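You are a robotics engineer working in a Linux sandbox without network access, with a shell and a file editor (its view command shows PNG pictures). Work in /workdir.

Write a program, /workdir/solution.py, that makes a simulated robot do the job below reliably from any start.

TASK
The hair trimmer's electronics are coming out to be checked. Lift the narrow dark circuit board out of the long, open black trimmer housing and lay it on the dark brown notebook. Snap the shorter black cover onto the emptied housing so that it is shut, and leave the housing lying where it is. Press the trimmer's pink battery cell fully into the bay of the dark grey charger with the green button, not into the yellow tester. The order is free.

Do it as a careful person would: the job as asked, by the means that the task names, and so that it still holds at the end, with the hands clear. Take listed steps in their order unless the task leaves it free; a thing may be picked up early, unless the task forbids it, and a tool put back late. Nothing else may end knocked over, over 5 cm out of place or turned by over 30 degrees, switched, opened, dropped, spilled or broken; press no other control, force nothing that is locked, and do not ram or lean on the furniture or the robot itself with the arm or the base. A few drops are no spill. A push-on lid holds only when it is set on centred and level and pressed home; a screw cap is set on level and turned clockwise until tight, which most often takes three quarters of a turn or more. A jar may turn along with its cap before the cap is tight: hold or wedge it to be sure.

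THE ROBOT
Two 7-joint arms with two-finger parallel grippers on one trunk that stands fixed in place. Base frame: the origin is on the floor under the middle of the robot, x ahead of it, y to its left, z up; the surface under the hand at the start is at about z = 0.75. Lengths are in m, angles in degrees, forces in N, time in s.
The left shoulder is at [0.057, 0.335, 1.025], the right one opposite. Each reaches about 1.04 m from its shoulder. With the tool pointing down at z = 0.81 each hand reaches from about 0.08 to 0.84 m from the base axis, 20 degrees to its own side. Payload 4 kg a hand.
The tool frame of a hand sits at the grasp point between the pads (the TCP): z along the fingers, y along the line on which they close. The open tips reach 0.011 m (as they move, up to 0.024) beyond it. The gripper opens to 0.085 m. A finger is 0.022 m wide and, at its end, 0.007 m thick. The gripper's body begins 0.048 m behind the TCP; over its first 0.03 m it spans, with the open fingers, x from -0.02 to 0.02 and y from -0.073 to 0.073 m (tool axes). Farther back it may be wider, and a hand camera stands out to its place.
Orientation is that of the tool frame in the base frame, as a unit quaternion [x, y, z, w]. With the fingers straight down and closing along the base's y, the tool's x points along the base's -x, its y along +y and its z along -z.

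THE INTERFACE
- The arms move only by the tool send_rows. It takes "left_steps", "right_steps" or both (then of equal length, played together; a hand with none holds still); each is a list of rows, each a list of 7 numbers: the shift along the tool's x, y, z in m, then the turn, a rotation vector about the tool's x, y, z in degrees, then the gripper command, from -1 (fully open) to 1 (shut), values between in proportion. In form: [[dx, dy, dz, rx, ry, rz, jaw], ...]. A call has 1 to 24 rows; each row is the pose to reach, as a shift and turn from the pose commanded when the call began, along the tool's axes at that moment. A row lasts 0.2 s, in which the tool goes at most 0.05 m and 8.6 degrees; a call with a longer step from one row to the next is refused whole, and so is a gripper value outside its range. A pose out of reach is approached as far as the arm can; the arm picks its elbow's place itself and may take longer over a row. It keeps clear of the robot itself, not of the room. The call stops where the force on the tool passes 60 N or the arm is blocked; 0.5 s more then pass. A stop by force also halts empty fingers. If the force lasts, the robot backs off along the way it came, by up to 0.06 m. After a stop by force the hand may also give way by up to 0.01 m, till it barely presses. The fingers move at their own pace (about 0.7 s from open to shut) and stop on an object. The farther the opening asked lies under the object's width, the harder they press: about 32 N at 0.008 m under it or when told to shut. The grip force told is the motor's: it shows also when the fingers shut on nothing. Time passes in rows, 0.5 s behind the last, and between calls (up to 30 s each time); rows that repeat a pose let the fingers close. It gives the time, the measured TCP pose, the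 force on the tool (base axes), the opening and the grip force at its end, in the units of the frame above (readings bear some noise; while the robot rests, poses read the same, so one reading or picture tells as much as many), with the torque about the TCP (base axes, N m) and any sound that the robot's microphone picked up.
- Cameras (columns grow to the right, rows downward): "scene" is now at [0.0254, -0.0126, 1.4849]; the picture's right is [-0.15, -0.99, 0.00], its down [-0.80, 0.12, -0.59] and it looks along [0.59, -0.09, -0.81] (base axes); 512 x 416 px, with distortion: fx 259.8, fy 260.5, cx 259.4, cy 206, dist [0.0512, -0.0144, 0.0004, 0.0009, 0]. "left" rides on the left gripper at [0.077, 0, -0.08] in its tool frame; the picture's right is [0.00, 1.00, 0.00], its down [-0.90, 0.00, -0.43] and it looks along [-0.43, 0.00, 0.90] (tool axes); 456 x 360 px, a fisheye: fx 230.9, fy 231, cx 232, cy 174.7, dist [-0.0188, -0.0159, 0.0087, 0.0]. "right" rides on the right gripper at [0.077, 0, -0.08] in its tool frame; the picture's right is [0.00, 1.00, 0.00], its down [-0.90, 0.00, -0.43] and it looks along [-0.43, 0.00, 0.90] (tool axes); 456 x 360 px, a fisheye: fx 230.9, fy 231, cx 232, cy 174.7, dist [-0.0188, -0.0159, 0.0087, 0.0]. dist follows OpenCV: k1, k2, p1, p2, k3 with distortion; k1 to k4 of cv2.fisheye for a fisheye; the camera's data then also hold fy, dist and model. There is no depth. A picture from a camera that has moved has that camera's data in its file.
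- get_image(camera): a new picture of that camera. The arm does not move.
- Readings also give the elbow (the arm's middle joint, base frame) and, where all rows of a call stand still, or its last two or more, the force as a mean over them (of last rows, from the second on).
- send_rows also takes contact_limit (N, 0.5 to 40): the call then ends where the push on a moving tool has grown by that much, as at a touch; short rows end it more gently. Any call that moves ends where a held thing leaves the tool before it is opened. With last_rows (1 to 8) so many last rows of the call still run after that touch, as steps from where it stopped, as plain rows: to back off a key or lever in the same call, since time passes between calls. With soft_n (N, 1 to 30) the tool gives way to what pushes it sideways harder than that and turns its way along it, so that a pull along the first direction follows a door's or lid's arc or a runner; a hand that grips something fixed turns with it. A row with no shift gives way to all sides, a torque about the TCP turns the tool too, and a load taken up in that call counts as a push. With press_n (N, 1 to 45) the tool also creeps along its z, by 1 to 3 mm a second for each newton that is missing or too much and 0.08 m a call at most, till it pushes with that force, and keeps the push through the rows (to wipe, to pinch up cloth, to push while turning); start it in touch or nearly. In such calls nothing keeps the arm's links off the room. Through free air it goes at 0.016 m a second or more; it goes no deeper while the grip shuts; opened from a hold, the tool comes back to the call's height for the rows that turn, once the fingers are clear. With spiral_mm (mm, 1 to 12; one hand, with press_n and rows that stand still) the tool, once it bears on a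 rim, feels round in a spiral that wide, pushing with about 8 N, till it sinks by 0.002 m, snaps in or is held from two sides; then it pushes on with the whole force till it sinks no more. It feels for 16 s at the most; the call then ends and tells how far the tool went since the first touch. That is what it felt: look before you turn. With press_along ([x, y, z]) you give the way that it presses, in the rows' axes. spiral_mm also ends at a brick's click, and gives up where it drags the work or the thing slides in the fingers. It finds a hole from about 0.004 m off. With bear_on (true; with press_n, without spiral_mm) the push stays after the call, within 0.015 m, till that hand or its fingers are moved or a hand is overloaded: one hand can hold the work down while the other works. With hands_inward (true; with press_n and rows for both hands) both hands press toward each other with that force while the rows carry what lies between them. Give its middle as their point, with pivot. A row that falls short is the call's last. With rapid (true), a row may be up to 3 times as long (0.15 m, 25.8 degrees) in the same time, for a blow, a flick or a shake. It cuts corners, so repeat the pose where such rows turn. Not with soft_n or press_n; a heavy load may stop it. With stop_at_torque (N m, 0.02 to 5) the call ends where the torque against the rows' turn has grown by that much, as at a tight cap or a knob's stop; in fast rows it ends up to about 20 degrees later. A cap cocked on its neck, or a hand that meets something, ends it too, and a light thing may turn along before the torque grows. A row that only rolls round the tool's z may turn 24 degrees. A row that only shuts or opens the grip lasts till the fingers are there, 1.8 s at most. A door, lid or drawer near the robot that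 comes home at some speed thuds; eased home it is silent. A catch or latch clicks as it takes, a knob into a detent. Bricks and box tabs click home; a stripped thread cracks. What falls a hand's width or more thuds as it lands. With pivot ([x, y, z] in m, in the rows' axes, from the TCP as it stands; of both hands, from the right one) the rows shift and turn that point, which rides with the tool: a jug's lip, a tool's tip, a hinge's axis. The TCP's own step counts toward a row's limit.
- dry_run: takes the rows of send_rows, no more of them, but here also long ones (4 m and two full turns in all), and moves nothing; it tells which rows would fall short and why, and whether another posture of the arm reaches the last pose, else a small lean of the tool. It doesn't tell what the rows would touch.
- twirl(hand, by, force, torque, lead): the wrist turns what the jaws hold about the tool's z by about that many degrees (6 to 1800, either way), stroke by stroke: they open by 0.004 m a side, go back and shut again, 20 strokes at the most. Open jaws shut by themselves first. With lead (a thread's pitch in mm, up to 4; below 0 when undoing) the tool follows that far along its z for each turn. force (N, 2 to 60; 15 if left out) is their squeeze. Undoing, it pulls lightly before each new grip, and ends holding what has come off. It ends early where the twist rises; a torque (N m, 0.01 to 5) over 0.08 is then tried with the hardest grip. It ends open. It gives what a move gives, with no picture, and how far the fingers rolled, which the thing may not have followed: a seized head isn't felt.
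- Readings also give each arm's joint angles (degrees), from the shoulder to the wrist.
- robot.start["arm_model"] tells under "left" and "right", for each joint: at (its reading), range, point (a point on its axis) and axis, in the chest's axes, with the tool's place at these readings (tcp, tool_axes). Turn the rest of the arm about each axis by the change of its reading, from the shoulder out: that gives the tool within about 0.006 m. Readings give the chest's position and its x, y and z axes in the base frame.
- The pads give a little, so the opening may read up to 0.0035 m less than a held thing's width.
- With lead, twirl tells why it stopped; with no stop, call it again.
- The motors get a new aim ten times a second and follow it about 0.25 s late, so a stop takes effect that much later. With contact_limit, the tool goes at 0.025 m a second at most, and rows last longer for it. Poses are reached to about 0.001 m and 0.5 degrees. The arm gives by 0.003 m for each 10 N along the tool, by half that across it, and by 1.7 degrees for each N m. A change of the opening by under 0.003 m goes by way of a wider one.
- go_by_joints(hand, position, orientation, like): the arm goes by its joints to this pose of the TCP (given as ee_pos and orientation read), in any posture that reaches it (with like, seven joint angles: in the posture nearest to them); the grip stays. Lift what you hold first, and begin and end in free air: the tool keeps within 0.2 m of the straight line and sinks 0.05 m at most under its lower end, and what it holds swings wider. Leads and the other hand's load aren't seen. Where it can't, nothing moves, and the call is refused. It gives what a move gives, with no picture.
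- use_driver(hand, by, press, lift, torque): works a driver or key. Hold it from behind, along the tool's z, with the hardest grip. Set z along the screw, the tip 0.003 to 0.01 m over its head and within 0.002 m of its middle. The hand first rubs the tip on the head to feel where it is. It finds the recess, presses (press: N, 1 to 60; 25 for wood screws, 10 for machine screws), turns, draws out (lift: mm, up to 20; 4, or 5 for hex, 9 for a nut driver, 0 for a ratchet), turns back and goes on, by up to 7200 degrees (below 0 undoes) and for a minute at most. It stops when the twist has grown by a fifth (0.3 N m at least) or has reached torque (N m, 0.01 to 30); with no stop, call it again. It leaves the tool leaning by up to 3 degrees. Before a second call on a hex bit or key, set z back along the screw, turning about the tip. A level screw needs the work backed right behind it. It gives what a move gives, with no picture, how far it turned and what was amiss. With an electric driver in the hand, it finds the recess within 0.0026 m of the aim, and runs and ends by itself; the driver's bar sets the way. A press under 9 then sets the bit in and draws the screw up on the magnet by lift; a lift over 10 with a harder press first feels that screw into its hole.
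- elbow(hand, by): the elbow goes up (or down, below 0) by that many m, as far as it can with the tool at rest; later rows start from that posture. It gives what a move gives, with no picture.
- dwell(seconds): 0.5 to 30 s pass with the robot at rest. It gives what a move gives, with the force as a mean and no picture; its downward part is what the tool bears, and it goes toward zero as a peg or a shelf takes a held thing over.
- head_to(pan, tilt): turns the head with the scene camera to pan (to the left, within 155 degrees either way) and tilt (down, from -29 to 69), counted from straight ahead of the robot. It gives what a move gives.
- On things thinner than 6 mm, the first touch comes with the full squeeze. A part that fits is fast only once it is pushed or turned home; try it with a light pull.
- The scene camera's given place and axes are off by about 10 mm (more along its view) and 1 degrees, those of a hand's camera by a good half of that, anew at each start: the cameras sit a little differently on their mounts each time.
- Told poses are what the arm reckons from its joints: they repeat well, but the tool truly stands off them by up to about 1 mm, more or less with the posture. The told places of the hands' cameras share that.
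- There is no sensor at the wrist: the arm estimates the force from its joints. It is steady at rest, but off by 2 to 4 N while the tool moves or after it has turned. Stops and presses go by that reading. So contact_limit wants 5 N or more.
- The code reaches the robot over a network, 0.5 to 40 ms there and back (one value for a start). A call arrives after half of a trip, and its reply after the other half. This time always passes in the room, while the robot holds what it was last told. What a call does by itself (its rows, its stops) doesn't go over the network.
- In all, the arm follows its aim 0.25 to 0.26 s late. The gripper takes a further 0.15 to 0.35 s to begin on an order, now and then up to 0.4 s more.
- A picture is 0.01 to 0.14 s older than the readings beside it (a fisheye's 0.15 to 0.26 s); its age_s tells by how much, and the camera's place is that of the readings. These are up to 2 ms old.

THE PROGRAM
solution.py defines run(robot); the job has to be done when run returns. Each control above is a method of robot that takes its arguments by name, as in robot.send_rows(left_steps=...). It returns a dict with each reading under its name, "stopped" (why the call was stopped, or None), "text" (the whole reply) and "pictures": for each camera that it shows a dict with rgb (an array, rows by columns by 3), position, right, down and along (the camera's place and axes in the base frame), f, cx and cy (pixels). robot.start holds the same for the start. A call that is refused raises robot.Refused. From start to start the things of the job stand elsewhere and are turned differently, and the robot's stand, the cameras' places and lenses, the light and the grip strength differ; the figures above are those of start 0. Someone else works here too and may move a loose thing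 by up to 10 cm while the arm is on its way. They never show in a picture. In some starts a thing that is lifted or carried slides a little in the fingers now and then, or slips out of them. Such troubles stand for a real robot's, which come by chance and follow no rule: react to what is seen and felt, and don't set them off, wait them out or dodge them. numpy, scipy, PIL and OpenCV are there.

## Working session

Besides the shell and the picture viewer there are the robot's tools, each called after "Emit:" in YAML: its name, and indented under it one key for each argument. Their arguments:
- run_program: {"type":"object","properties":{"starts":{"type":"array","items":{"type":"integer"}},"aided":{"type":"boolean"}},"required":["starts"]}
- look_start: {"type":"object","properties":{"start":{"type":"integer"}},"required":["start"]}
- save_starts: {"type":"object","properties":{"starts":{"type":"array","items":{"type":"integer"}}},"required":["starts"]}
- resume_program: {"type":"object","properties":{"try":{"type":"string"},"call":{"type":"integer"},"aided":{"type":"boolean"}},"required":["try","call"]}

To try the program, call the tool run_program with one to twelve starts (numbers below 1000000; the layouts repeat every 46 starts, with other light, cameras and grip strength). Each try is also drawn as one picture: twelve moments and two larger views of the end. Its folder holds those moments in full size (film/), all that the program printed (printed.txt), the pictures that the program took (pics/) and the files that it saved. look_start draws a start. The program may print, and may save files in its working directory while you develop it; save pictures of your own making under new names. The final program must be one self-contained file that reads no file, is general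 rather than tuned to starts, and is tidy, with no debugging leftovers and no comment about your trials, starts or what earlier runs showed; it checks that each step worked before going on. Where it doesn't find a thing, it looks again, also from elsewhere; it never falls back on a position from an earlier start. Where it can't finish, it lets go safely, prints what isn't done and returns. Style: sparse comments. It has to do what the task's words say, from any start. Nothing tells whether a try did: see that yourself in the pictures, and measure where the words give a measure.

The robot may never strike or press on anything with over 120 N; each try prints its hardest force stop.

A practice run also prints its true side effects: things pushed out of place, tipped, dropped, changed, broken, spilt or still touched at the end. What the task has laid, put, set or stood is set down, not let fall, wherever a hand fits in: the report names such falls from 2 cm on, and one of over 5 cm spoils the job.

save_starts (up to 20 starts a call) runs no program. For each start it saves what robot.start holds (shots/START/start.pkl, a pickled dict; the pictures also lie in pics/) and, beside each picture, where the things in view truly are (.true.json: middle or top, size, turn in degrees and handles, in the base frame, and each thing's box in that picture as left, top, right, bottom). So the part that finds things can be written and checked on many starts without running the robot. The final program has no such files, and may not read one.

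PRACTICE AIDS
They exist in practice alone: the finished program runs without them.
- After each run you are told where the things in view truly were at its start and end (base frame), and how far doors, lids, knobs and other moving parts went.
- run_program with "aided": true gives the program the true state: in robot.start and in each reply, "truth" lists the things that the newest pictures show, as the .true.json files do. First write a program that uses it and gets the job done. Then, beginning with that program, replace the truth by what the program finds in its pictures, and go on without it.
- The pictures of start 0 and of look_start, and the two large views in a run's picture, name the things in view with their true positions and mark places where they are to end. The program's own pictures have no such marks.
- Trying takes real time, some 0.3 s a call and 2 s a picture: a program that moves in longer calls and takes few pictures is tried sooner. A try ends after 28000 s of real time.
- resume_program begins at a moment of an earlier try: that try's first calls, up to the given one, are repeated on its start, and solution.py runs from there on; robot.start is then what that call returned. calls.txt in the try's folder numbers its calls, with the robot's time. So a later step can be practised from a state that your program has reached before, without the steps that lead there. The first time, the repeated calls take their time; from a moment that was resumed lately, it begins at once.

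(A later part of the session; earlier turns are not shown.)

View /workdir/dev/a.png

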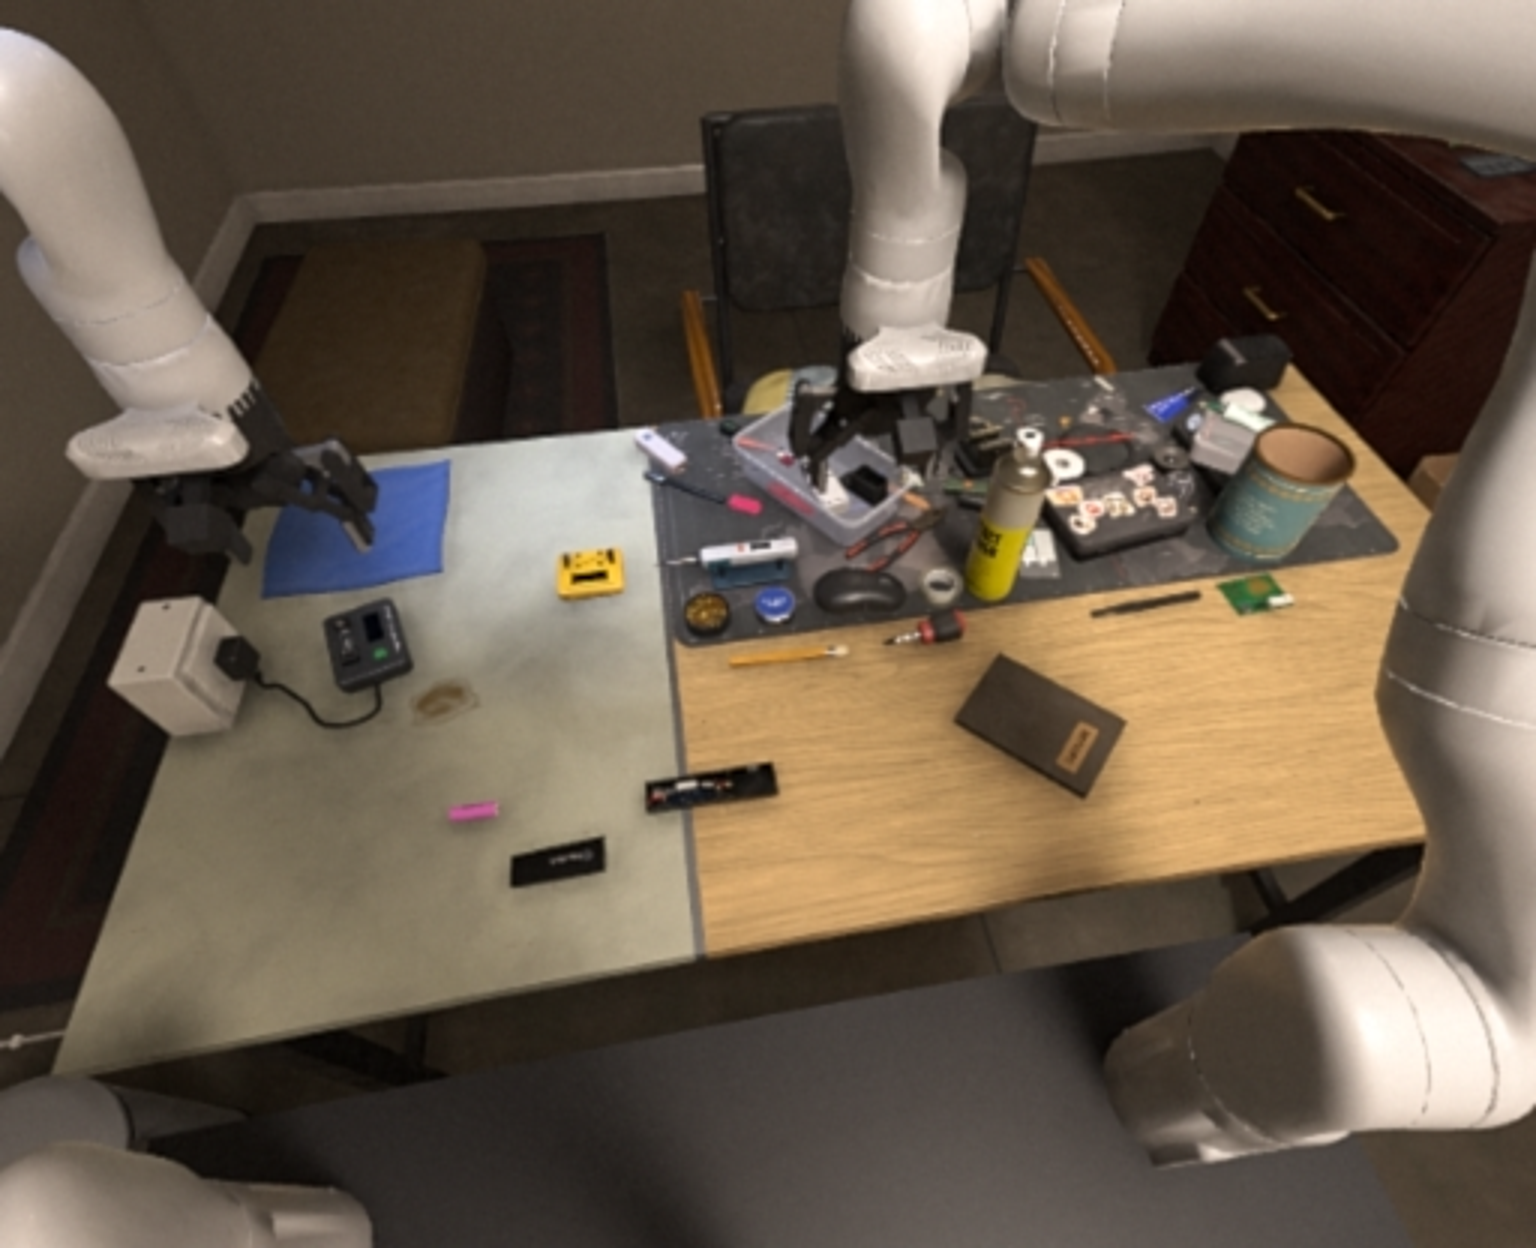

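```bash
cd /workdir && cat > dev/summ2.py <<'E'
import json,glob,pickle,collections
for s in range(46):
    T={}
    for c in ['scene','left','right']:
        try:
            for t in json.load(open(f'shots/{s}/pics/000_{c}.true.json'))['things']: T[t['name']]=t
        except FileNotFoundError: pass
    for n in ['trimmer cover','cell charger','cell tester','cell charger spring contact','circuit board spring contact','trimmer power button','notebook cover']:
        if n in T and (n in('trimmer cover','cell charger') or s<14):
            t=dict(T[n]); t.pop('box',None); print(s,json.dumps(t))
E
python3 dev/summ2.py
python3 -c "
from PIL import Image,ImageDraw
for k in range(4):
    W=Image.new('RGB',(512*3,300*4))
    for i in range(12):
        s=k*12+i
        im=Image.open(f'shots/{s}/pics/000_scene.png').crop((0,80,512,380)); ImageDraw.Draw(im).text((5,5),str(s),fill='yellow')
        W.paste(im,(512*(i%3),300*(i//3)))
    W.save(f'dev/m{k}.png')
"
```

```text
0 {"name": "cell charger", "centre": [0.606, 0.362, 0.768], "size": [0.104, 0.076, 0.037], "yaw": 18.0, "tilt": 0, "foot_top_z": [0.75, 0.787]}
1 {"name": "trimmer cover", "centre": [0.32, 0.101, 0.758], "size": [0.088, 0.034, 0.013], "yaw": 90.0, "tilt": 5, "foot_top_z": [0.748, 0.768]}
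1 {"name": "trimmer power button", "centre": [0.319, 0.072, 0.761], "handles": [[0.319, 0.073, 0.768]], "moves": "slides", "axis": [0.0, -0.09, -1.0], "now": -0.0, "shut_open": [0.0, 0.001]}
3 {"name": "trimmer cover", "centre": [0.32, 0.101, 0.758], "size": [0.088, 0.034, 0.013], "yaw": 90.0, "tilt": 5, "foot_top_z": [0.748, 0.768]}
3 {"name": "trimmer power button", "centre": [0.319, 0.072, 0.761], "handles": [[0.319, 0.073, 0.768]], "moves": "slides", "axis": [0.0, -0.09, -1.0], "now": -0.0, "shut_open": [0.0, 0.001]}
3 {"name": "notebook cover", "centre": [0.407, -0.339, 0.761], "handles": [[0.355, -0.35, 0.761]], "moves": "turns", "axis": [-0.21, 0.98, 0.0], "pivot": [0.458, -0.328, 0.761], "now": -0.0, "shut_open": [0.0, 178.0]}
5 {"name": "trimmer cover", "centre": [0.37, 0.151, 0.758], "size": [0.088, 0.034, 0.013], "yaw": 90.0, "tilt": 5, "foot_top_z": [0.748, 0.768]}
5 {"name": "circuit board spring contact", "centre": [0.417, 0.003, 0.759], "moves": "slides", "axis": [0.0, -1.0, 0.0], "now": -0.0006, "shut_open": [-0.001, 0.002]}
5 {"name": "trimmer power button", "centre": [0.369, 0.122, 0.761], "handles": [[0.369, 0.123, 0.768]], "moves": "slides", "axis": [0.0, -0.09, -1.0], "now": -0.0, "shut_open": [0.0, 0.001]}
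6 {"name": "trimmer cover", "centre": [0.37, 0.201, 0.758], "size": [0.088, 0.034, 0.013], "yaw": 90.0, "tilt": 5, "foot_top_z": [0.748, 0.768]}
6 {"name": "cell charger", "centre": [0.669, 0.32, 0.768], "size": [0.104, 0.076, 0.037], "yaw": -22.0, "tilt": 0, "foot_top_z": [0.75, 0.787]}
6 {"name": "notebook cover", "centre": [0.339, -0.199, 0.761], "handles": [[0.323, -0.148, 0.761]], "moves": "turns", "axis": [0.96, 0.3, 0.0], "pivot": [0.354, -0.249, 0.761], "now": -0.0, "shut_open": [0.0, 178.0]}
7 {"name": "trimmer cover", "centre": [0.32, 0.101, 0.758], "size": [0.088, 0.034, 0.013], "yaw": 90.0, "tilt": 5, "foot_top_z": [0.748, 0.768]}
7 {"name": "notebook cover", "centre": [0.307, -0.333, 0.761], "handles": [[0.304, -0.386, 0.761]], "moves": "turns", "axis": [-1.0, 0.06, 0.0], "pivot": [0.31, -0.281, 0.761], "now": -0.0, "shut_open": [0.0, 178.0]}
8 {"name": "trimmer cover", "centre": [0.32, 0.201, 0.758], "size": [0.088, 0.034, 0.013], "yaw": 90.0, "tilt": 5, "foot_top_z": [0.748, 0.768]}
8 {"name": "cell charger", "centre": [0.592, 0.37, 0.768], "size": [0.104, 0.076, 0.037], "yaw": 12.0, "tilt": 0, "foot_top_z": [0.75, 0.787]}
8 {"name": "cell tester", "centre": [0.675, 0.165, 0.764], "size": [0.078, 0.066, 0.029], "yaw": -90.0, "tilt": 0, "foot_top_z": [0.75, 0.779]}
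8 {"name": "circuit board spring contact", "centre": [0.367, 0.053, 0.759], "moves": "slides", "axis": [0.0, -1.0, 0.0], "now": -0.0006, "shut_open": [-0.001, 0.002]}
8 {"name": "trimmer power button", "centre": [0.319, 0.172, 0.761], "handles": [[0.319, 0.173, 0.768]], "moves": "slides", "axis": [0.0, -0.09, -1.0], "now": -0.0, "shut_open": [0.0, 0.001]}
9 {"name": "trimmer cover", "centre": [0.42, 0.151, 0.758], "size": [0.088, 0.034, 0.013], "yaw": 90.0, "tilt": 5, "foot_top_z": [0.748, 0.768]}
9 {"name": "cell charger", "centre": [0.676, 0.279, 0.768], "size": [0.104, 0.076, 0.037], "yaw": -21.0, "tilt": 0, "foot_top_z": [0.75, 0.787]}
9 {"name": "notebook cover", "centre": [0.409, -0.304, 0.761], "handles": [[0.371, -0.341, 0.761]], "moves": "turns", "axis": [-0.7, 0.72, 0.0], "pivot": [0.446, -0.268, 0.761], "now": -0.0, "shut_open": [0.0, 178.0]}
10 {"name": "trimmer cover", "centre": [0.37, 0.201, 0.758], "size": [0.088, 0.034, 0.013], "yaw": 90.0, "tilt": 5, "foot_top_z": [0.748, 0.768]}
10 {"name": "cell charger", "centre": [0.652, 0.409, 0.771], "size": [0.104, 0.076, 0.037], "yaw": 171.0, "tilt": 3, "foot_top_z": [0.75, 0.793]}
10 {"name": "cell tester", "centre": [0.725, 0.165, 0.764], "size": [0.078, 0.066, 0.029], "yaw": -90.0, "tilt": 0, "foot_top_z": [0.75, 0.779]}
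10 {"name": "circuit board spring contact", "centre": [0.417, 0.053, 0.759], "moves": "slides", "axis": [0.0, -1.0, 0.0], "now": -0.0006, "shut_open": [-0.001, 0.002]}
10 {"name": "trimmer power button", "centre": [0.369, 0.172, 0.761], "handles": [[0.369, 0.173, 0.768]], "moves": "slides", "axis": [0.0, -0.09, -1.0], "now": -0.0, "shut_open": [0.0, 0.001]}
10 {"name": "notebook cover", "centre": [0.418, -0.268, 0.761], "handles": [[0.423, -0.215, 0.761]], "moves": "turns", "axis": [0.99, -0.1, 0.0], "pivot": [0.413, -0.32, 0.761], "now": -0.0, "shut_open": [0.0, 178.0]}
11 {"name": "cell charger", "centre": [0.66, 0.278, 0.765], "size": [0.104, 0.076, 0.037], "yaw": -7.0, "tilt": 165, "foot_top_z": [0.736, 0.794]}
12 {"name": "cell charger", "centre": [0.606, 0.362, 0.769], "size": [0.104, 0.076, 0.037], "yaw": 133.0, "tilt": 1, "foot_top_z": [0.75, 0.789]}
13 {"name": "trimmer cover", "centre": [0.37, 0.201, 0.758], "size": [0.088, 0.034, 0.013], "yaw": 90.0, "tilt": 5, "foot_top_z": [0.748, 0.768]}
13 {"name": "cell charger", "centre": [0.656, 0.412, 0.768], "size": [0.104, 0.076, 0.037], "yaw": 56.0, "tilt": 0, "foot_top_z": [0.75, 0.787]}
13 {"name": "circuit board spring contact", "centre": [0.417, 0.053, 0.759], "moves": "slides", "axis": [0.0, -1.0, 0.0], "now": -0.0006, "shut_open": [-0.001, 0.002]}
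13 {"name": "trimmer power button", "centre": [0.369, 0.172, 0.761], "handles": [[0.369, 0.173, 0.768]], "moves": "slides", "axis": [0.0, -0.09, -1.0], "now": -0.0, "shut_open": [0.0, 0.001]}
18 {"name": "cell charger", "centre": [0.606, 0.362, 0.768], "size": [0.104, 0.076, 0.037], "yaw": -9.0, "tilt": 0, "foot_top_z": [0.75, 0.787]}
19 {"name": "cell charger", "centre": [0.603, 0.409, 0.771], "size": [0.104, 0.076, 0.037], "yaw": 177.0, "tilt": 3, "foot_top_z": [0.75, 0.793]}
20 {"name": "trimmer cover", "centre": [0.32, 0.151, 0.758], "size": [0.088, 0.034, 0.013], "yaw": 90.0, "tilt": 5, "foot_top_z": [0.748, 0.768]}
20 {"name": "cell charger", "centre": [0.57, 0.356, 0.774], "size": [0.104, 0.076, 0.037], "yaw": -153.0, "tilt": 6, "foot_top_z": [0.749, 0.798]}
21 {"name": "cell charger", "centre": [0.571, 0.239, 0.768], "size": [0.104, 0.076, 0.037], "yaw": -136.0, "tilt": 0, "foot_top_z": [0.75, 0.787]}
22 {"name": "trimmer cover", "centre": [0.37, 0.151, 0.758], "size": [0.088, 0.034, 0.013], "yaw": 90.0, "tilt": 5, "foot_top_z": [0.748, 0.768]}
23 {"name": "trimmer cover", "centre": [0.32, 0.151, 0.758], "size": [0.088, 0.034, 0.013], "yaw": 90.0, "tilt": 5, "foot_top_z": [0.748, 0.768]}
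23 {"name": "cell charger", "centre": [0.599, 0.355, 0.772], "size": [0.104, 0.076, 0.037], "yaw": -131.0, "tilt": 4, "foot_top_z": [0.75, 0.795]}
25 {"name": "cell charger", "centre": [0.656, 0.312, 0.768], "size": [0.104, 0.076, 0.037], "yaw": 2.0, "tilt": 0, "foot_top_z": [0.75, 0.787]}
26 {"name": "trimmer cover", "centre": [0.37, 0.151, 0.758], "size": [0.088, 0.034, 0.013], "yaw": 90.0, "tilt": 5, "foot_top_z": [0.748, 0.768]}
27 {"name": "cell charger", "centre": [0.552, 0.256, 0.772], "size": [0.104, 0.076, 0.037], "yaw": -132.0, "tilt": 4, "foot_top_z": [0.75, 0.794]}
28 {"name": "trimmer cover", "centre": [0.32, 0.151, 0.758], "size": [0.088, 0.034, 0.013], "yaw": 90.0, "tilt": 5, "foot_top_z": [0.748, 0.768]}
28 {"name": "cell charger", "centre": [0.597, 0.349, 0.774], "size": [0.104, 0.076, 0.037], "yaw": -146.0, "tilt": 6, "foot_top_z": [0.749, 0.799]}
29 {"name": "cell charger", "centre": [0.606, 0.362, 0.768], "size": [0.104, 0.076, 0.037], "yaw": -16.0, "tilt": 0, "foot_top_z": [0.75, 0.787]}
30 {"name": "trimmer cover", "centre": [0.37, 0.151, 0.758], "size": [0.088, 0.034, 0.013], "yaw": 90.0, "tilt": 5, "foot_top_z": [0.748, 0.768]}
30 {"name": "cell charger", "centre": [0.623, 0.341, 0.768], "size": [0.104, 0.076, 0.037], "yaw": 174.0, "tilt": 0, "foot_top_z": [0.75, 0.787]}
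31 {"name": "cell charger", "centre": [0.606, 0.362, 0.768], "size": [0.104, 0.076, 0.037], "yaw": 28.0, "tilt": 0, "foot_top_z": [0.75, 0.787]}
32 {"name": "trimmer cover", "centre": [0.32, 0.151, 0.758], "size": [0.088, 0.034, 0.013], "yaw": 90.0, "tilt": 5, "foot_top_z": [0.748, 0.768]}
32 {"name": "cell charger", "centre": [0.606, 0.362, 0.768], "size": [0.104, 0.076, 0.037], "yaw": -2.0, "tilt": 0, "foot_top_z": [0.75, 0.787]}
33 {"name": "trimmer cover", "centre": [0.37, 0.101, 0.758], "size": [0.088, 0.034, 0.013], "yaw": 90.0, "tilt": 5, "foot_top_z": [0.748, 0.768]}
33 {"name": "cell charger", "centre": [0.653, 0.326, 0.768], "size": [0.104, 0.076, 0.037], "yaw": -180.0, "tilt": 0, "foot_top_z": [0.75, 0.787]}
34 {"name": "cell charger", "centre": [0.606, 0.412, 0.768], "size": [0.104, 0.076, 0.037], "yaw": -63.0, "tilt": 0, "foot_top_z": [0.75, 0.787]}
35 {"name": "cell charger", "centre": [0.555, 0.251, 0.773], "size": [0.104, 0.076, 0.037], "yaw": -151.0, "tilt": 5, "foot_top_z": [0.749, 0.796]}
36 {"name": "trimmer cover", "centre": [0.32, 0.101, 0.758], "size": [0.088, 0.034, 0.013], "yaw": 90.0, "tilt": 5, "foot_top_z": [0.748, 0.768]}
36 {"name": "cell charger", "centre": [0.606, 0.312, 0.768], "size": [0.104, 0.076, 0.037], "yaw": 32.0, "tilt": 0, "foot_top_z": [0.75, 0.787]}
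37 {"name": "trimmer cover", "centre": [0.37, 0.201, 0.758], "size": [0.088, 0.034, 0.013], "yaw": 90.0, "tilt": 5, "foot_top_z": [0.748, 0.768]}
37 {"name": "cell charger", "centre": [0.656, 0.412, 0.769], "size": [0.104, 0.076, 0.037], "yaw": 130.0, "tilt": 1, "foot_top_z": [0.75, 0.789]}
38 {"name": "cell charger", "centre": [0.583, 0.263, 0.772], "size": [0.104, 0.076, 0.037], "yaw": 19.0, "tilt": 3, "foot_top_z": [0.75, 0.794]}
39 {"name": "trimmer cover", "centre": [0.32, 0.201, 0.758], "size": [0.088, 0.034, 0.013], "yaw": 90.0, "tilt": 5, "foot_top_z": [0.748, 0.768]}
40 {"name": "trimmer cover", "centre": [0.32, 0.201, 0.758], "size": [0.088, 0.034, 0.013], "yaw": 90.0, "tilt": 5, "foot_top_z": [0.748, 0.768]}
40 {"name": "cell charger", "centre": [0.606, 0.412, 0.768], "size": [0.104, 0.076, 0.037], "yaw": 22.0, "tilt": 0, "foot_top_z": [0.75, 0.787]}
41 {"name": "cell charger", "centre": [0.578, 0.32, 0.774], "size": [0.104, 0.076, 0.037], "yaw": 117.0, "tilt": 10, "foot_top_z": [0.75, 0.799]}
42 {"name": "cell charger", "centre": [0.577, 0.284, 0.768], "size": [0.104, 0.076, 0.037], "yaw": -63.0, "tilt": 0, "foot_top_z": [0.75, 0.787]}
43 {"name": "trimmer cover", "centre": [0.32, 0.101, 0.758], "size": [0.088, 0.034, 0.013], "yaw": 90.0, "tilt": 5, "foot_top_z": [0.748, 0.768]}
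43 {"name": "cell charger", "centre": [0.586, 0.207, 0.768], "size": [0.104, 0.076, 0.037], "yaw": -75.0, "tilt": 0, "foot_top_z": [0.75, 0.787]}
44 {"name": "cell charger", "centre": [0.562, 0.331, 0.769], "size": [0.104, 0.076, 0.037], "yaw": 146.0, "tilt": 1, "foot_top_z": [0.75, 0.788]}
```

View /workdir/dev/m0.png

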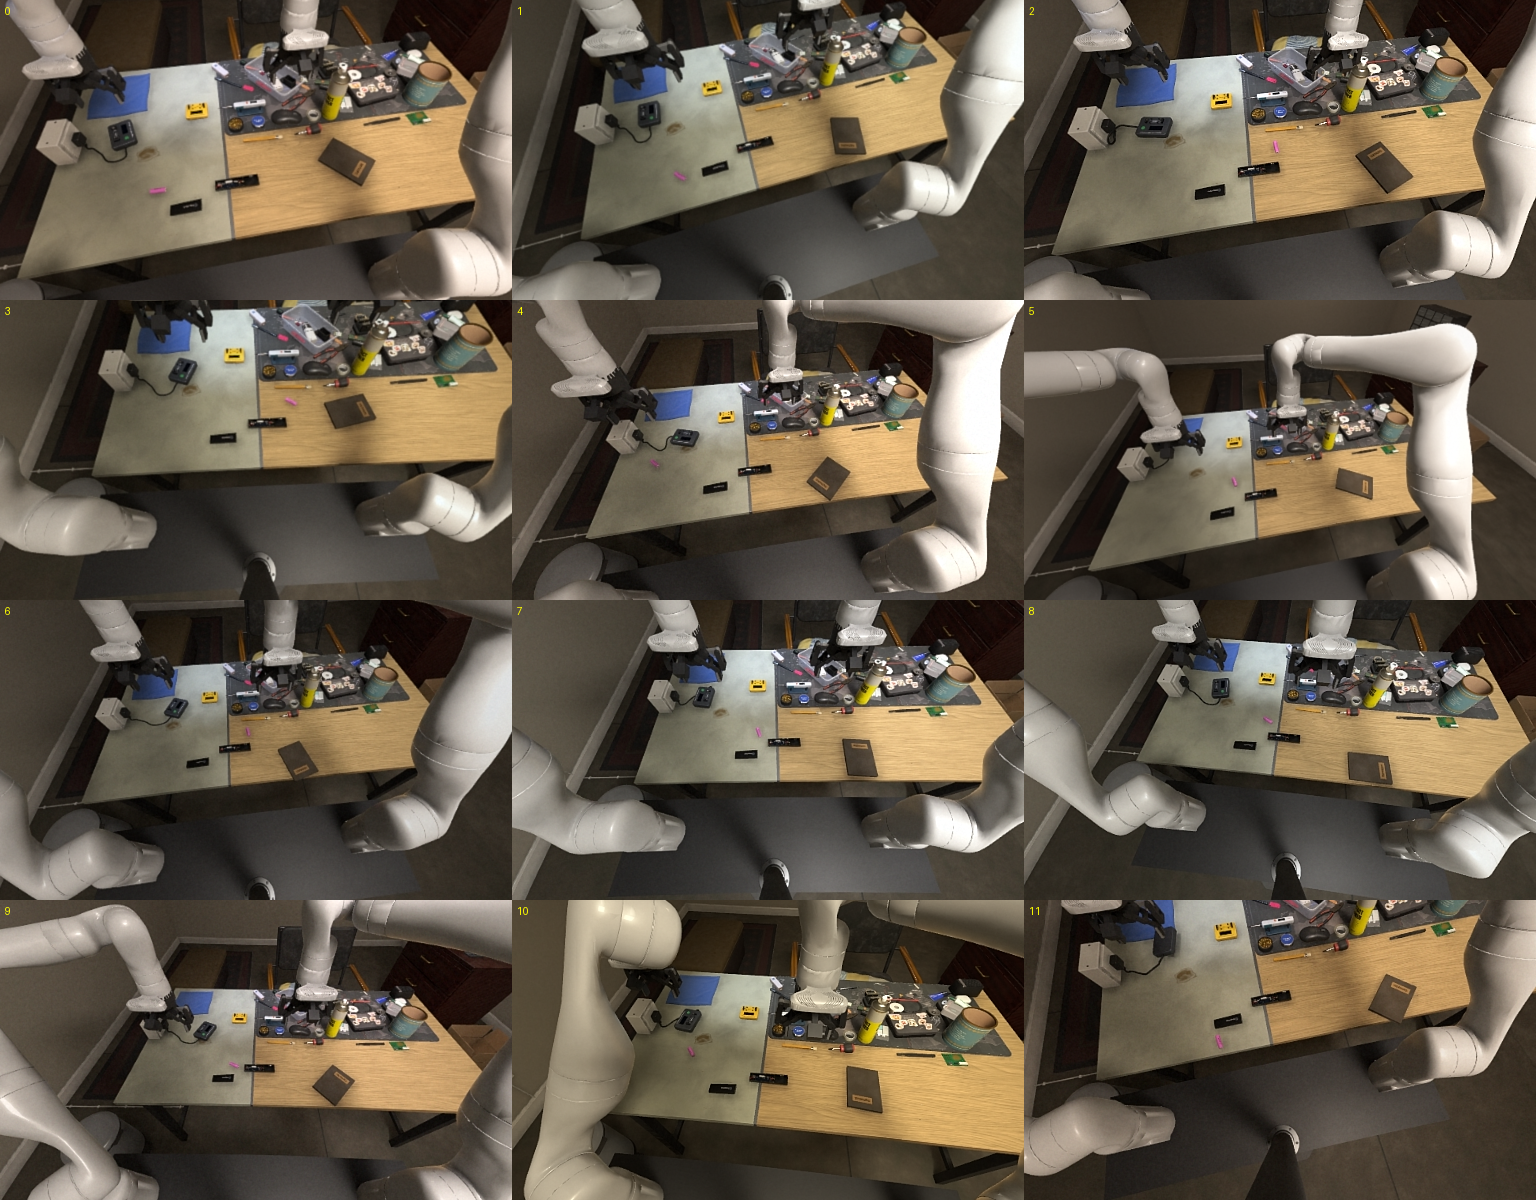

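```bash
cd /workdir && python3 -c "
from PIL import Image,ImageDraw
ss=[5,11,39,41,14,20,22,28,35,38,27,7]
W=Image.new('RGB',(456*4,360*3))
for i,s in enumerate(ss):
    im=Image.open(f'shots/{s}/pics/000_left.png'); ImageDraw.Draw(im).text((5,5),str(s),fill='yellow')
    W.paste(im,(456*(i%4),360*(i//4)))
W.save(f'dev/a.png')
"
```

```text
(no output)
```

View /workdir/dev/a.png

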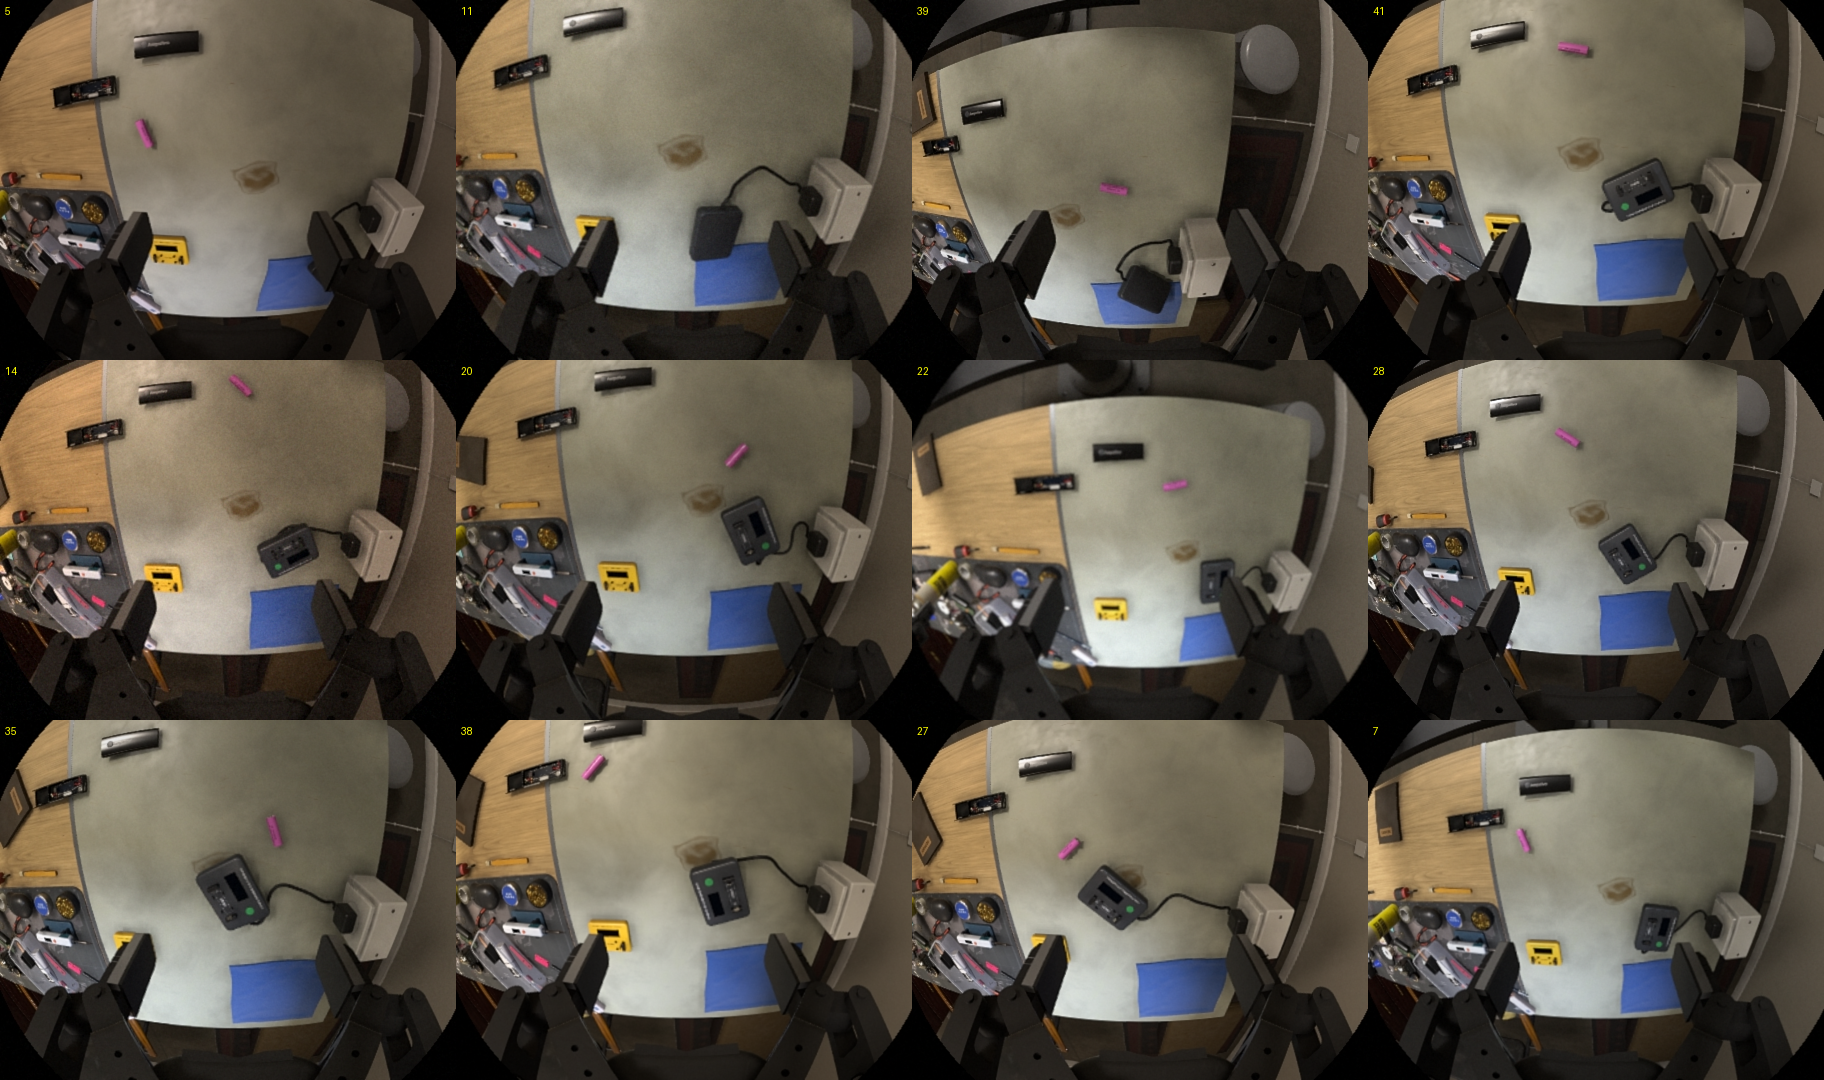

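```bash
cd /workdir && python3 - <<'E'
import json
for s in range(46,60):
    T={}
    for c in ['scene','left','right']:
        for t in json.load(open(f'shots/{s}/pics/000_{c}.true.json'))['things']: T[t['name']]=t
    print(s,T['cell charger bay'],T.get('cell charger',{}).get('tilt'))
import pickle
for s in range(0,12):
    d=pickle.load(open(f'shots/{s}/start.pkl','rb'))
    import numpy as np
    from scipy.spatial.transform import Rotation as R
    for h in ['left','right']:
        p=d['pictures'][h]; Rt=R.from_quat(d[h+'_orientation']).as_matrix()
        print(s,h,np.round(Rt.T@(p['position']-np.array(d[h+'_ee_pos'])),4),np.round(Rt.T@p['along'],3),np.round(Rt.T@p['right'],3),p['f'],p['fy'],p['cx'],p['cy'],p['dist'],p['rgb'].shape, d[h+'_ee_pos'])
    p=d['pictures']['scene']; print('   scene',p['position'],p['f'],p['rgb'].shape,d['head pan, tilt'])
E
cat > dev/base.py <<'E'
import numpy as np, cv2, pickle, json
from scipy.spatial.transform import Rotation as Rot

def down(yaw):
    return Rot.from_euler('z', yaw, degrees=True).as_matrix() @ np.diag([-1.0, 1.0, -1.0])

class Arm:
    def __init__(s, robot, name):
        s.robot, s.name = robot, name
        s.jaw = -1.0
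        s.read(robot.start)
    def read(s, r):
        s.r = r
        s.p = np.array(r[s.name + '_ee_pos'], float)
        s.R = Rot.from_quat(r[s.name + '_orientation']).as_matrix()
        s.width = r[s.name + '_grip_width']
        s.force = np.array(r[s.name + '_force'], float)
    def send(s, rows, **kw):
        r = s.robot.send_rows(**{s.name + '_steps': [list(map(float, x)) for x in rows]}, **kw)
        s.read(r)
        return r
    def move(s, p, R=None, jaw=None, step=0.04, turn=8.0, **kw):
        R = s.R if R is None else R
        if jaw is not None: s.jaw = jaw
        while True:
            d = s.R.T @ (np.array(p) - s.p)
            w = Rot.from_matrix(s.R.T @ R).as_rotvec(degrees=True)
            n = max(1, int(np.ceil(max(np.linalg.norm(d) / step, np.linalg.norm(w) / turn))))
            r = s.send([[*(d * i / n), *(w * i / n), s.jaw] for i in range(1, min(n, 24) + 1)], **kw)
            if n <= 24 or r['stopped']: return r
    def grip(s, width, n=1):
        s.jaw = float(np.clip(1 - 2 * width / 0.085, -1, 1))
        return s.send([[0]*6 + [s.jaw]] * n)

SH = []
def snap(robot, arm, tag):
    r = robot.get_image(camera=arm.name)
    pic = dict(r['pictures'][arm.name]); pic['tag'] = tag
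    pic['p'] = arm.p.copy(); pic['R'] = arm.R.copy(); pic['truth'] = r.get('truth'); pic['width'] = arm.width
    SH.append(pic)
    pickle.dump(SH, open('shots.pkl', 'wb'))
    return pic
def truth(r, name):
    t = r['truth']
    if isinstance(t, dict): t = t.get('things', t)
    for x in t:
        if x['name'] == name: return x
E
cat > dev/e1.py <<'E'
def run(robot):
    print(json.dumps(robot.start['truth'])[:600])
    L = Arm(robot, 'left')
    H = np.array(truth(robot.start, 'trimmer housing')['centre'])
    C = H + [-0.05, 0.15, 0]
    B = np.array(truth(robot.start, 'cell charger bay')['top'])
    cell = np.array(truth(robot.start, 'battery cell')['centre'])
    Rr = Arm(robot, 'right')
    r = Rr.move([0.4, -0.4, 1.1]); print(r['text']); print(r.keys(), r['pictures'].keys())
    def look(tag, T, yaw, dist, pitch=25):
        # camera axis passes through T at dist
        R = down(yaw) @ Rot.from_euler('y', pitch, degrees=True).as_matrix()
        cam = np.array(T) - dist * (R @ np.array([-0.43, 0, 0.903]))
        p = cam - R @ np.array([0.077, 0, -0.08])
        if p[2] < 0.80: print('low', p); p[2] = 0.80
        r = L.move(p, R); print(tag, p, L.p, r['stopped'], r['left_joint angles'])
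        snap(robot, L, tag)
    L.move([0.42, 0.1, 0.92], down(0))
    look('hous', H, 0, 0.10, 25)
    look('hous', H, 0, 0.13, 0)
    look('hous', H, -90, 0.13, 0)
    look('hous', H, 0, 0.13, 0)
    look('hous', H, 90, 0.13, 0)
    look('cover', C, 90, 0.13, 0)
    look('cover', C, 0, 0.10, 25)
    look('cover', C, 0, 0.13, 0)
    look('cell', cell, 0, 0.10, 25)
    L.move(L.p + [0, 0, 0.1])
    look('bay', B, 0, 0.2, 25)
    look('bay', B, 0, 0.10, 25)
    look('bay', B, 18, 0.13, 0)
    look('bay', B, -72, 0.13, 0)
E
cat dev/base.py dev/e1.py > solution.py
```

```text
46 {'name': 'cell charger bay', 'top': [0.601, 0.378, 0.774], 'size': [0.046, 0.016], 'yaw': 18.0} None
47 {'name': 'cell charger bay', 'top': [0.605, 0.329, 0.774], 'size': [0.046, 0.016], 'yaw': 2.0} 0
48 {'name': 'cell charger bay', 'top': [0.6, 0.341, 0.774], 'size': [0.046, 0.016], 'yaw': -99.0} None
49 {'name': 'cell charger bay', 'top': [0.608, 0.273, 0.774], 'size': [0.046, 0.016], 'yaw': -19.0} 0
50 {'name': 'cell charger bay', 'top': [0.636, 0.288, 0.774], 'size': [0.046, 0.016], 'yaw': -107.0} 0
51 {'name': 'cell charger bay', 'top': [0.793, 0.433, 0.767], 'size': [0.046, 0.016], 'yaw': 39.0} None
52 {'name': 'cell charger bay', 'top': [0.675, 0.336, 0.774], 'size': [0.046, 0.016], 'yaw': -22.0} 0
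53 {'name': 'cell charger bay', 'top': [0.599, 0.292, 0.776], 'size': [0.046, 0.016], 'yaw': 172.0} None
54 {'name': 'cell charger bay', 'top': [0.589, 0.387, 0.774], 'size': [0.046, 0.016], 'yaw': 12.0} 0
55 {'name': 'cell charger bay', 'top': [0.682, 0.295, 0.774], 'size': [0.046, 0.016], 'yaw': -21.0} 0
56 {'name': 'cell charger bay', 'top': [0.649, 0.392, 0.776], 'size': [0.046, 0.016], 'yaw': 171.0} 3
57 {'name': 'cell charger bay', 'top': [0.658, 0.26, 0.764], 'size': [0.046, 0.016], 'yaw': -7.0} None
58 {'name': 'cell charger bay', 'top': [0.594, 0.35, 0.775], 'size': [0.046, 0.016], 'yaw': 133.0} None
59 {'name': 'cell charger bay', 'top': [0.642, 0.421, 0.774], 'size': [0.046, 0.016], 'yaw': 56.0} 0
0 left [ 0.0763  0.0004 -0.081 ] [-0.432 -0.     0.902] [0. 1. 0.] 230.9 231.0 232.0 174.7 [-0.0188 -0.0159  0.0087  0.    ] (360, 456, 3) [0.5201, 0.3017, 1.0108]
0 right [ 0.0759  0.0001 -0.0802] [-0.431 -0.     0.902] [0.001 1.    0.   ] 230.9 231.0 232.0 174.7 [-0.0188 -0.0159  0.0087  0.    ] (360, 456, 3) [0.5147, -0.1742, 1.0234]
   scene [ 0.0254 -0.0126  1.4849] 259.8 (416, 512, 3) [-8.8, 53.7]
1 left [ 0.0767  0.0006 -0.0812] [-0.431  0.001  0.902] [-0.001  1.    -0.002] 230.9 231.0 232.0 174.7 [-0.0188 -0.0159  0.0087  0.    ] (360, 456, 3) [0.4363, 0.1462, 1.0772]
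1 right [ 0.0761  0.0009 -0.0803] [-0.43   0.001  0.903] [-0.001  1.    -0.001] 230.9 231.0 232.0 174.7 [-0.0188 -0.0159  0.0087  0.    ] (360, 456, 3) [0.491, -0.2326, 1.0588]
   scene [ 0.0177 -0.019   1.4781] 220.1 (416, 512, 3) [-14.5, 58.6]
2 left [ 0.0775 -0.0002 -0.0808] [-0.432 -0.001  0.902] [-0.001  1.     0.001] 230.9 231.0 232.0 174.7 [-0.0188 -0.0159  0.0087  0.    ] (360, 456, 3) [0.5221, 0.2521, 1.0403]
2 right [ 0.0775 -0.0004 -0.0799] [-0.432 -0.     0.902] [-0.001  1.    -0.   ] 230.9 231.0 232.0 174.7 [-0.0188 -0.0159  0.0087  0.    ] (360, 456, 3) [0.5305, -0.236, 0.988]
   scene [ 0.0241 -0.0122  1.4834] 253.5 (416, 512, 3) [-8.7, 54.8]
3 left [ 0.0774  0.0002 -0.0809] [-0.429 -0.     0.903] [-0.  1.  0.] 230.9 231.0 232.0 174.7 [-0.0188 -0.0159  0.0087  0.    ] (360, 456, 3) [0.4348, 0.1504, 1.0809]
3 right [ 0.0776  0.0001 -0.0802] [-0.43  -0.     0.903] [0. 1. 0.] 230.9 231.0 232.0 174.7 [-0.0188 -0.0159  0.0087  0.    ] (360, 456, 3) [0.4823, -0.2513, 1.0747]
   scene [ 0.013  -0.003   1.4717] 232.4 (416, 512, 3) [-2.5, 63.6]
4 left [ 0.0763  0.     -0.0812] [-0.43  -0.002  0.903] [-0.001  1.     0.001] 230.9 231.0 232.0 174.7 [-0.0188 -0.0159  0.0087  0.    ] (360, 456, 3) [0.4514, 0.3026, 1.0746]
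4 right [ 0.076  -0.0003 -0.0807] [-0.43  -0.001  0.903] [-0.001  1.     0.001] 230.9 231.0 232.0 174.7 [-0.0188 -0.0159  0.0087  0.    ] (360, 456, 3) [0.5322, -0.1093, 1.0087]
   scene [ 0.0312 -0.0099  1.4918] 199.0 (416, 512, 3) [-6.5, 49.1]
5 left [ 0.0775  0.0001 -0.0803] [-0.432  0.001  0.902] [ 0.001  1.    -0.   ] 230.9 231.0 232.0 174.7 [-0.0188 -0.0159  0.0087  0.    ] (360, 456, 3) [0.4895, 0.2364, 0.9877]
5 right [ 0.0774  0.0002 -0.0805] [-0.431  0.     0.902] [-0.     1.    -0.001] 230.9 231.0 232.0 174.7 [-0.0188 -0.0159  0.0087  0.    ] (360, 456, 3) [0.5303, -0.1191, 0.9919]
   scene [ 0.0357 -0.0153  1.4997] 191.7 (416, 512, 3) [-9.4, 44.1]
6 left [ 0.0774 -0.0006 -0.0809] [-0.432  0.001  0.902] [-0.001  1.    -0.002] 230.9 231.0 232.0 174.7 [-0.0188 -0.0159  0.0087  0.    ] (360, 456, 3) [0.4787, 0.2577, 1.078]
6 right [ 0.0773 -0.0004 -0.0802] [-0.432  0.     0.902] [-0.002  1.    -0.001] 230.9 231.0 232.0 174.7 [-0.0188 -0.0159  0.0087  0.    ] (360, 456, 3) [0.4482, -0.1033, 1.0627]
   scene [ 0.0251 -0.0077  1.4839] 196.8 (416, 512, 3) [-5.4, 54.5]
7 left [ 0.0767 -0.0005 -0.081 ] [-0.429 -0.     0.903] [-0.  1.  0.] 230.9 231.0 232.0 174.7 [-0.0188 -0.0159  0.0087  0.    ] (360, 456, 3) [0.4176, 0.1934, 1.0729]
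7 right [ 0.0768 -0.0006 -0.0806] [-0.429 -0.001  0.903] [0.    1.    0.001] 230.9 231.0 232.0 174.7 [-0.0188 -0.0159  0.0087  0.    ] (360, 456, 3) [0.4259, -0.1735, 1.0758]
   scene [ 0.0198 -0.0015  1.4778] 196.3 (416, 512, 3) [-1.2, 58.9]
8 left [ 0.0773  0.0003 -0.081 ] [-0.43  -0.     0.903] [0. 1. 0.] 230.9 231.0 232.0 174.7 [-0.0188 -0.0159  0.0087  0.    ] (360, 456, 3) [0.4523, 0.302, 1.0346]
8 right [ 0.0777  0.0008 -0.0802] [-0.43   0.     0.903] [-0.  1. -0.] 230.9 231.0 232.0 174.7 [-0.0188 -0.0159  0.0087  0.    ] (360, 456, 3) [0.3753, -0.0326, 1.0898]
   scene [0.0169 0.0074 1.4754] 195.2 (416, 512, 3) [5.8, 60.7]
9 left [ 0.0772  0.0008 -0.0811] [-0.429 -0.003  0.903] [-0.002  1.     0.002] 230.9 231.0 232.0 174.7 [-0.0188 -0.0159  0.0087  0.    ] (360, 456, 3) [0.4608, 0.288, 1.0183]
9 right [ 0.0772  0.0008 -0.0806] [-0.429 -0.002  0.903] [-0.     1.     0.002] 230.9 231.0 232.0 174.7 [-0.0188 -0.0159  0.0087  0.    ] (360, 456, 3) [0.4435, -0.1217, 1.0779]
   scene [3.4900e-02 1.4000e-03 1.4964e+00] 190.6 (416, 512, 3) [0.8, 46.1]
10 left [ 0.0762 -0.0006 -0.0809] [-0.43  -0.     0.903] [-0.001  1.    -0.   ] 230.9 231.0 232.0 174.7 [-0.0188 -0.0159  0.0087  0.    ] (360, 456, 3) [0.551, 0.3965, 1.0041]
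10 right [ 0.0765 -0.0009 -0.0801] [-0.43   0.     0.903] [-0.001  1.    -0.001] 230.9 231.0 232.0 174.7 [-0.0188 -0.0159  0.0087  0.    ] (360, 456, 3) [0.3739, -0.0421, 1.0795]
   scene [0.0312 0.0084 1.4917] 233.7 (416, 512, 3) [5.6, 49.1]
11 left [ 0.0776 -0.0002 -0.0813] [-0.43  -0.001  0.903] [-0.001  1.     0.001] 230.9 231.0 232.0 174.7 [-0.0188 -0.0159  0.0087  0.    ] (360, 456, 3) [0.488, 0.2393, 0.9867]
11 right [ 0.0774  0.     -0.0804] [-0.43  -0.002  0.903] [-0.     1.     0.002] 230.9 231.0 232.0 174.7 [-0.0188 -0.0159  0.0087  0.    ] (360, 456, 3) [0.5153, -0.1735, 1.0414]
   scene [ 0.0039 -0.0134  1.4659] 234.6 (416, 512, 3) [-12.6, 68.8]
```

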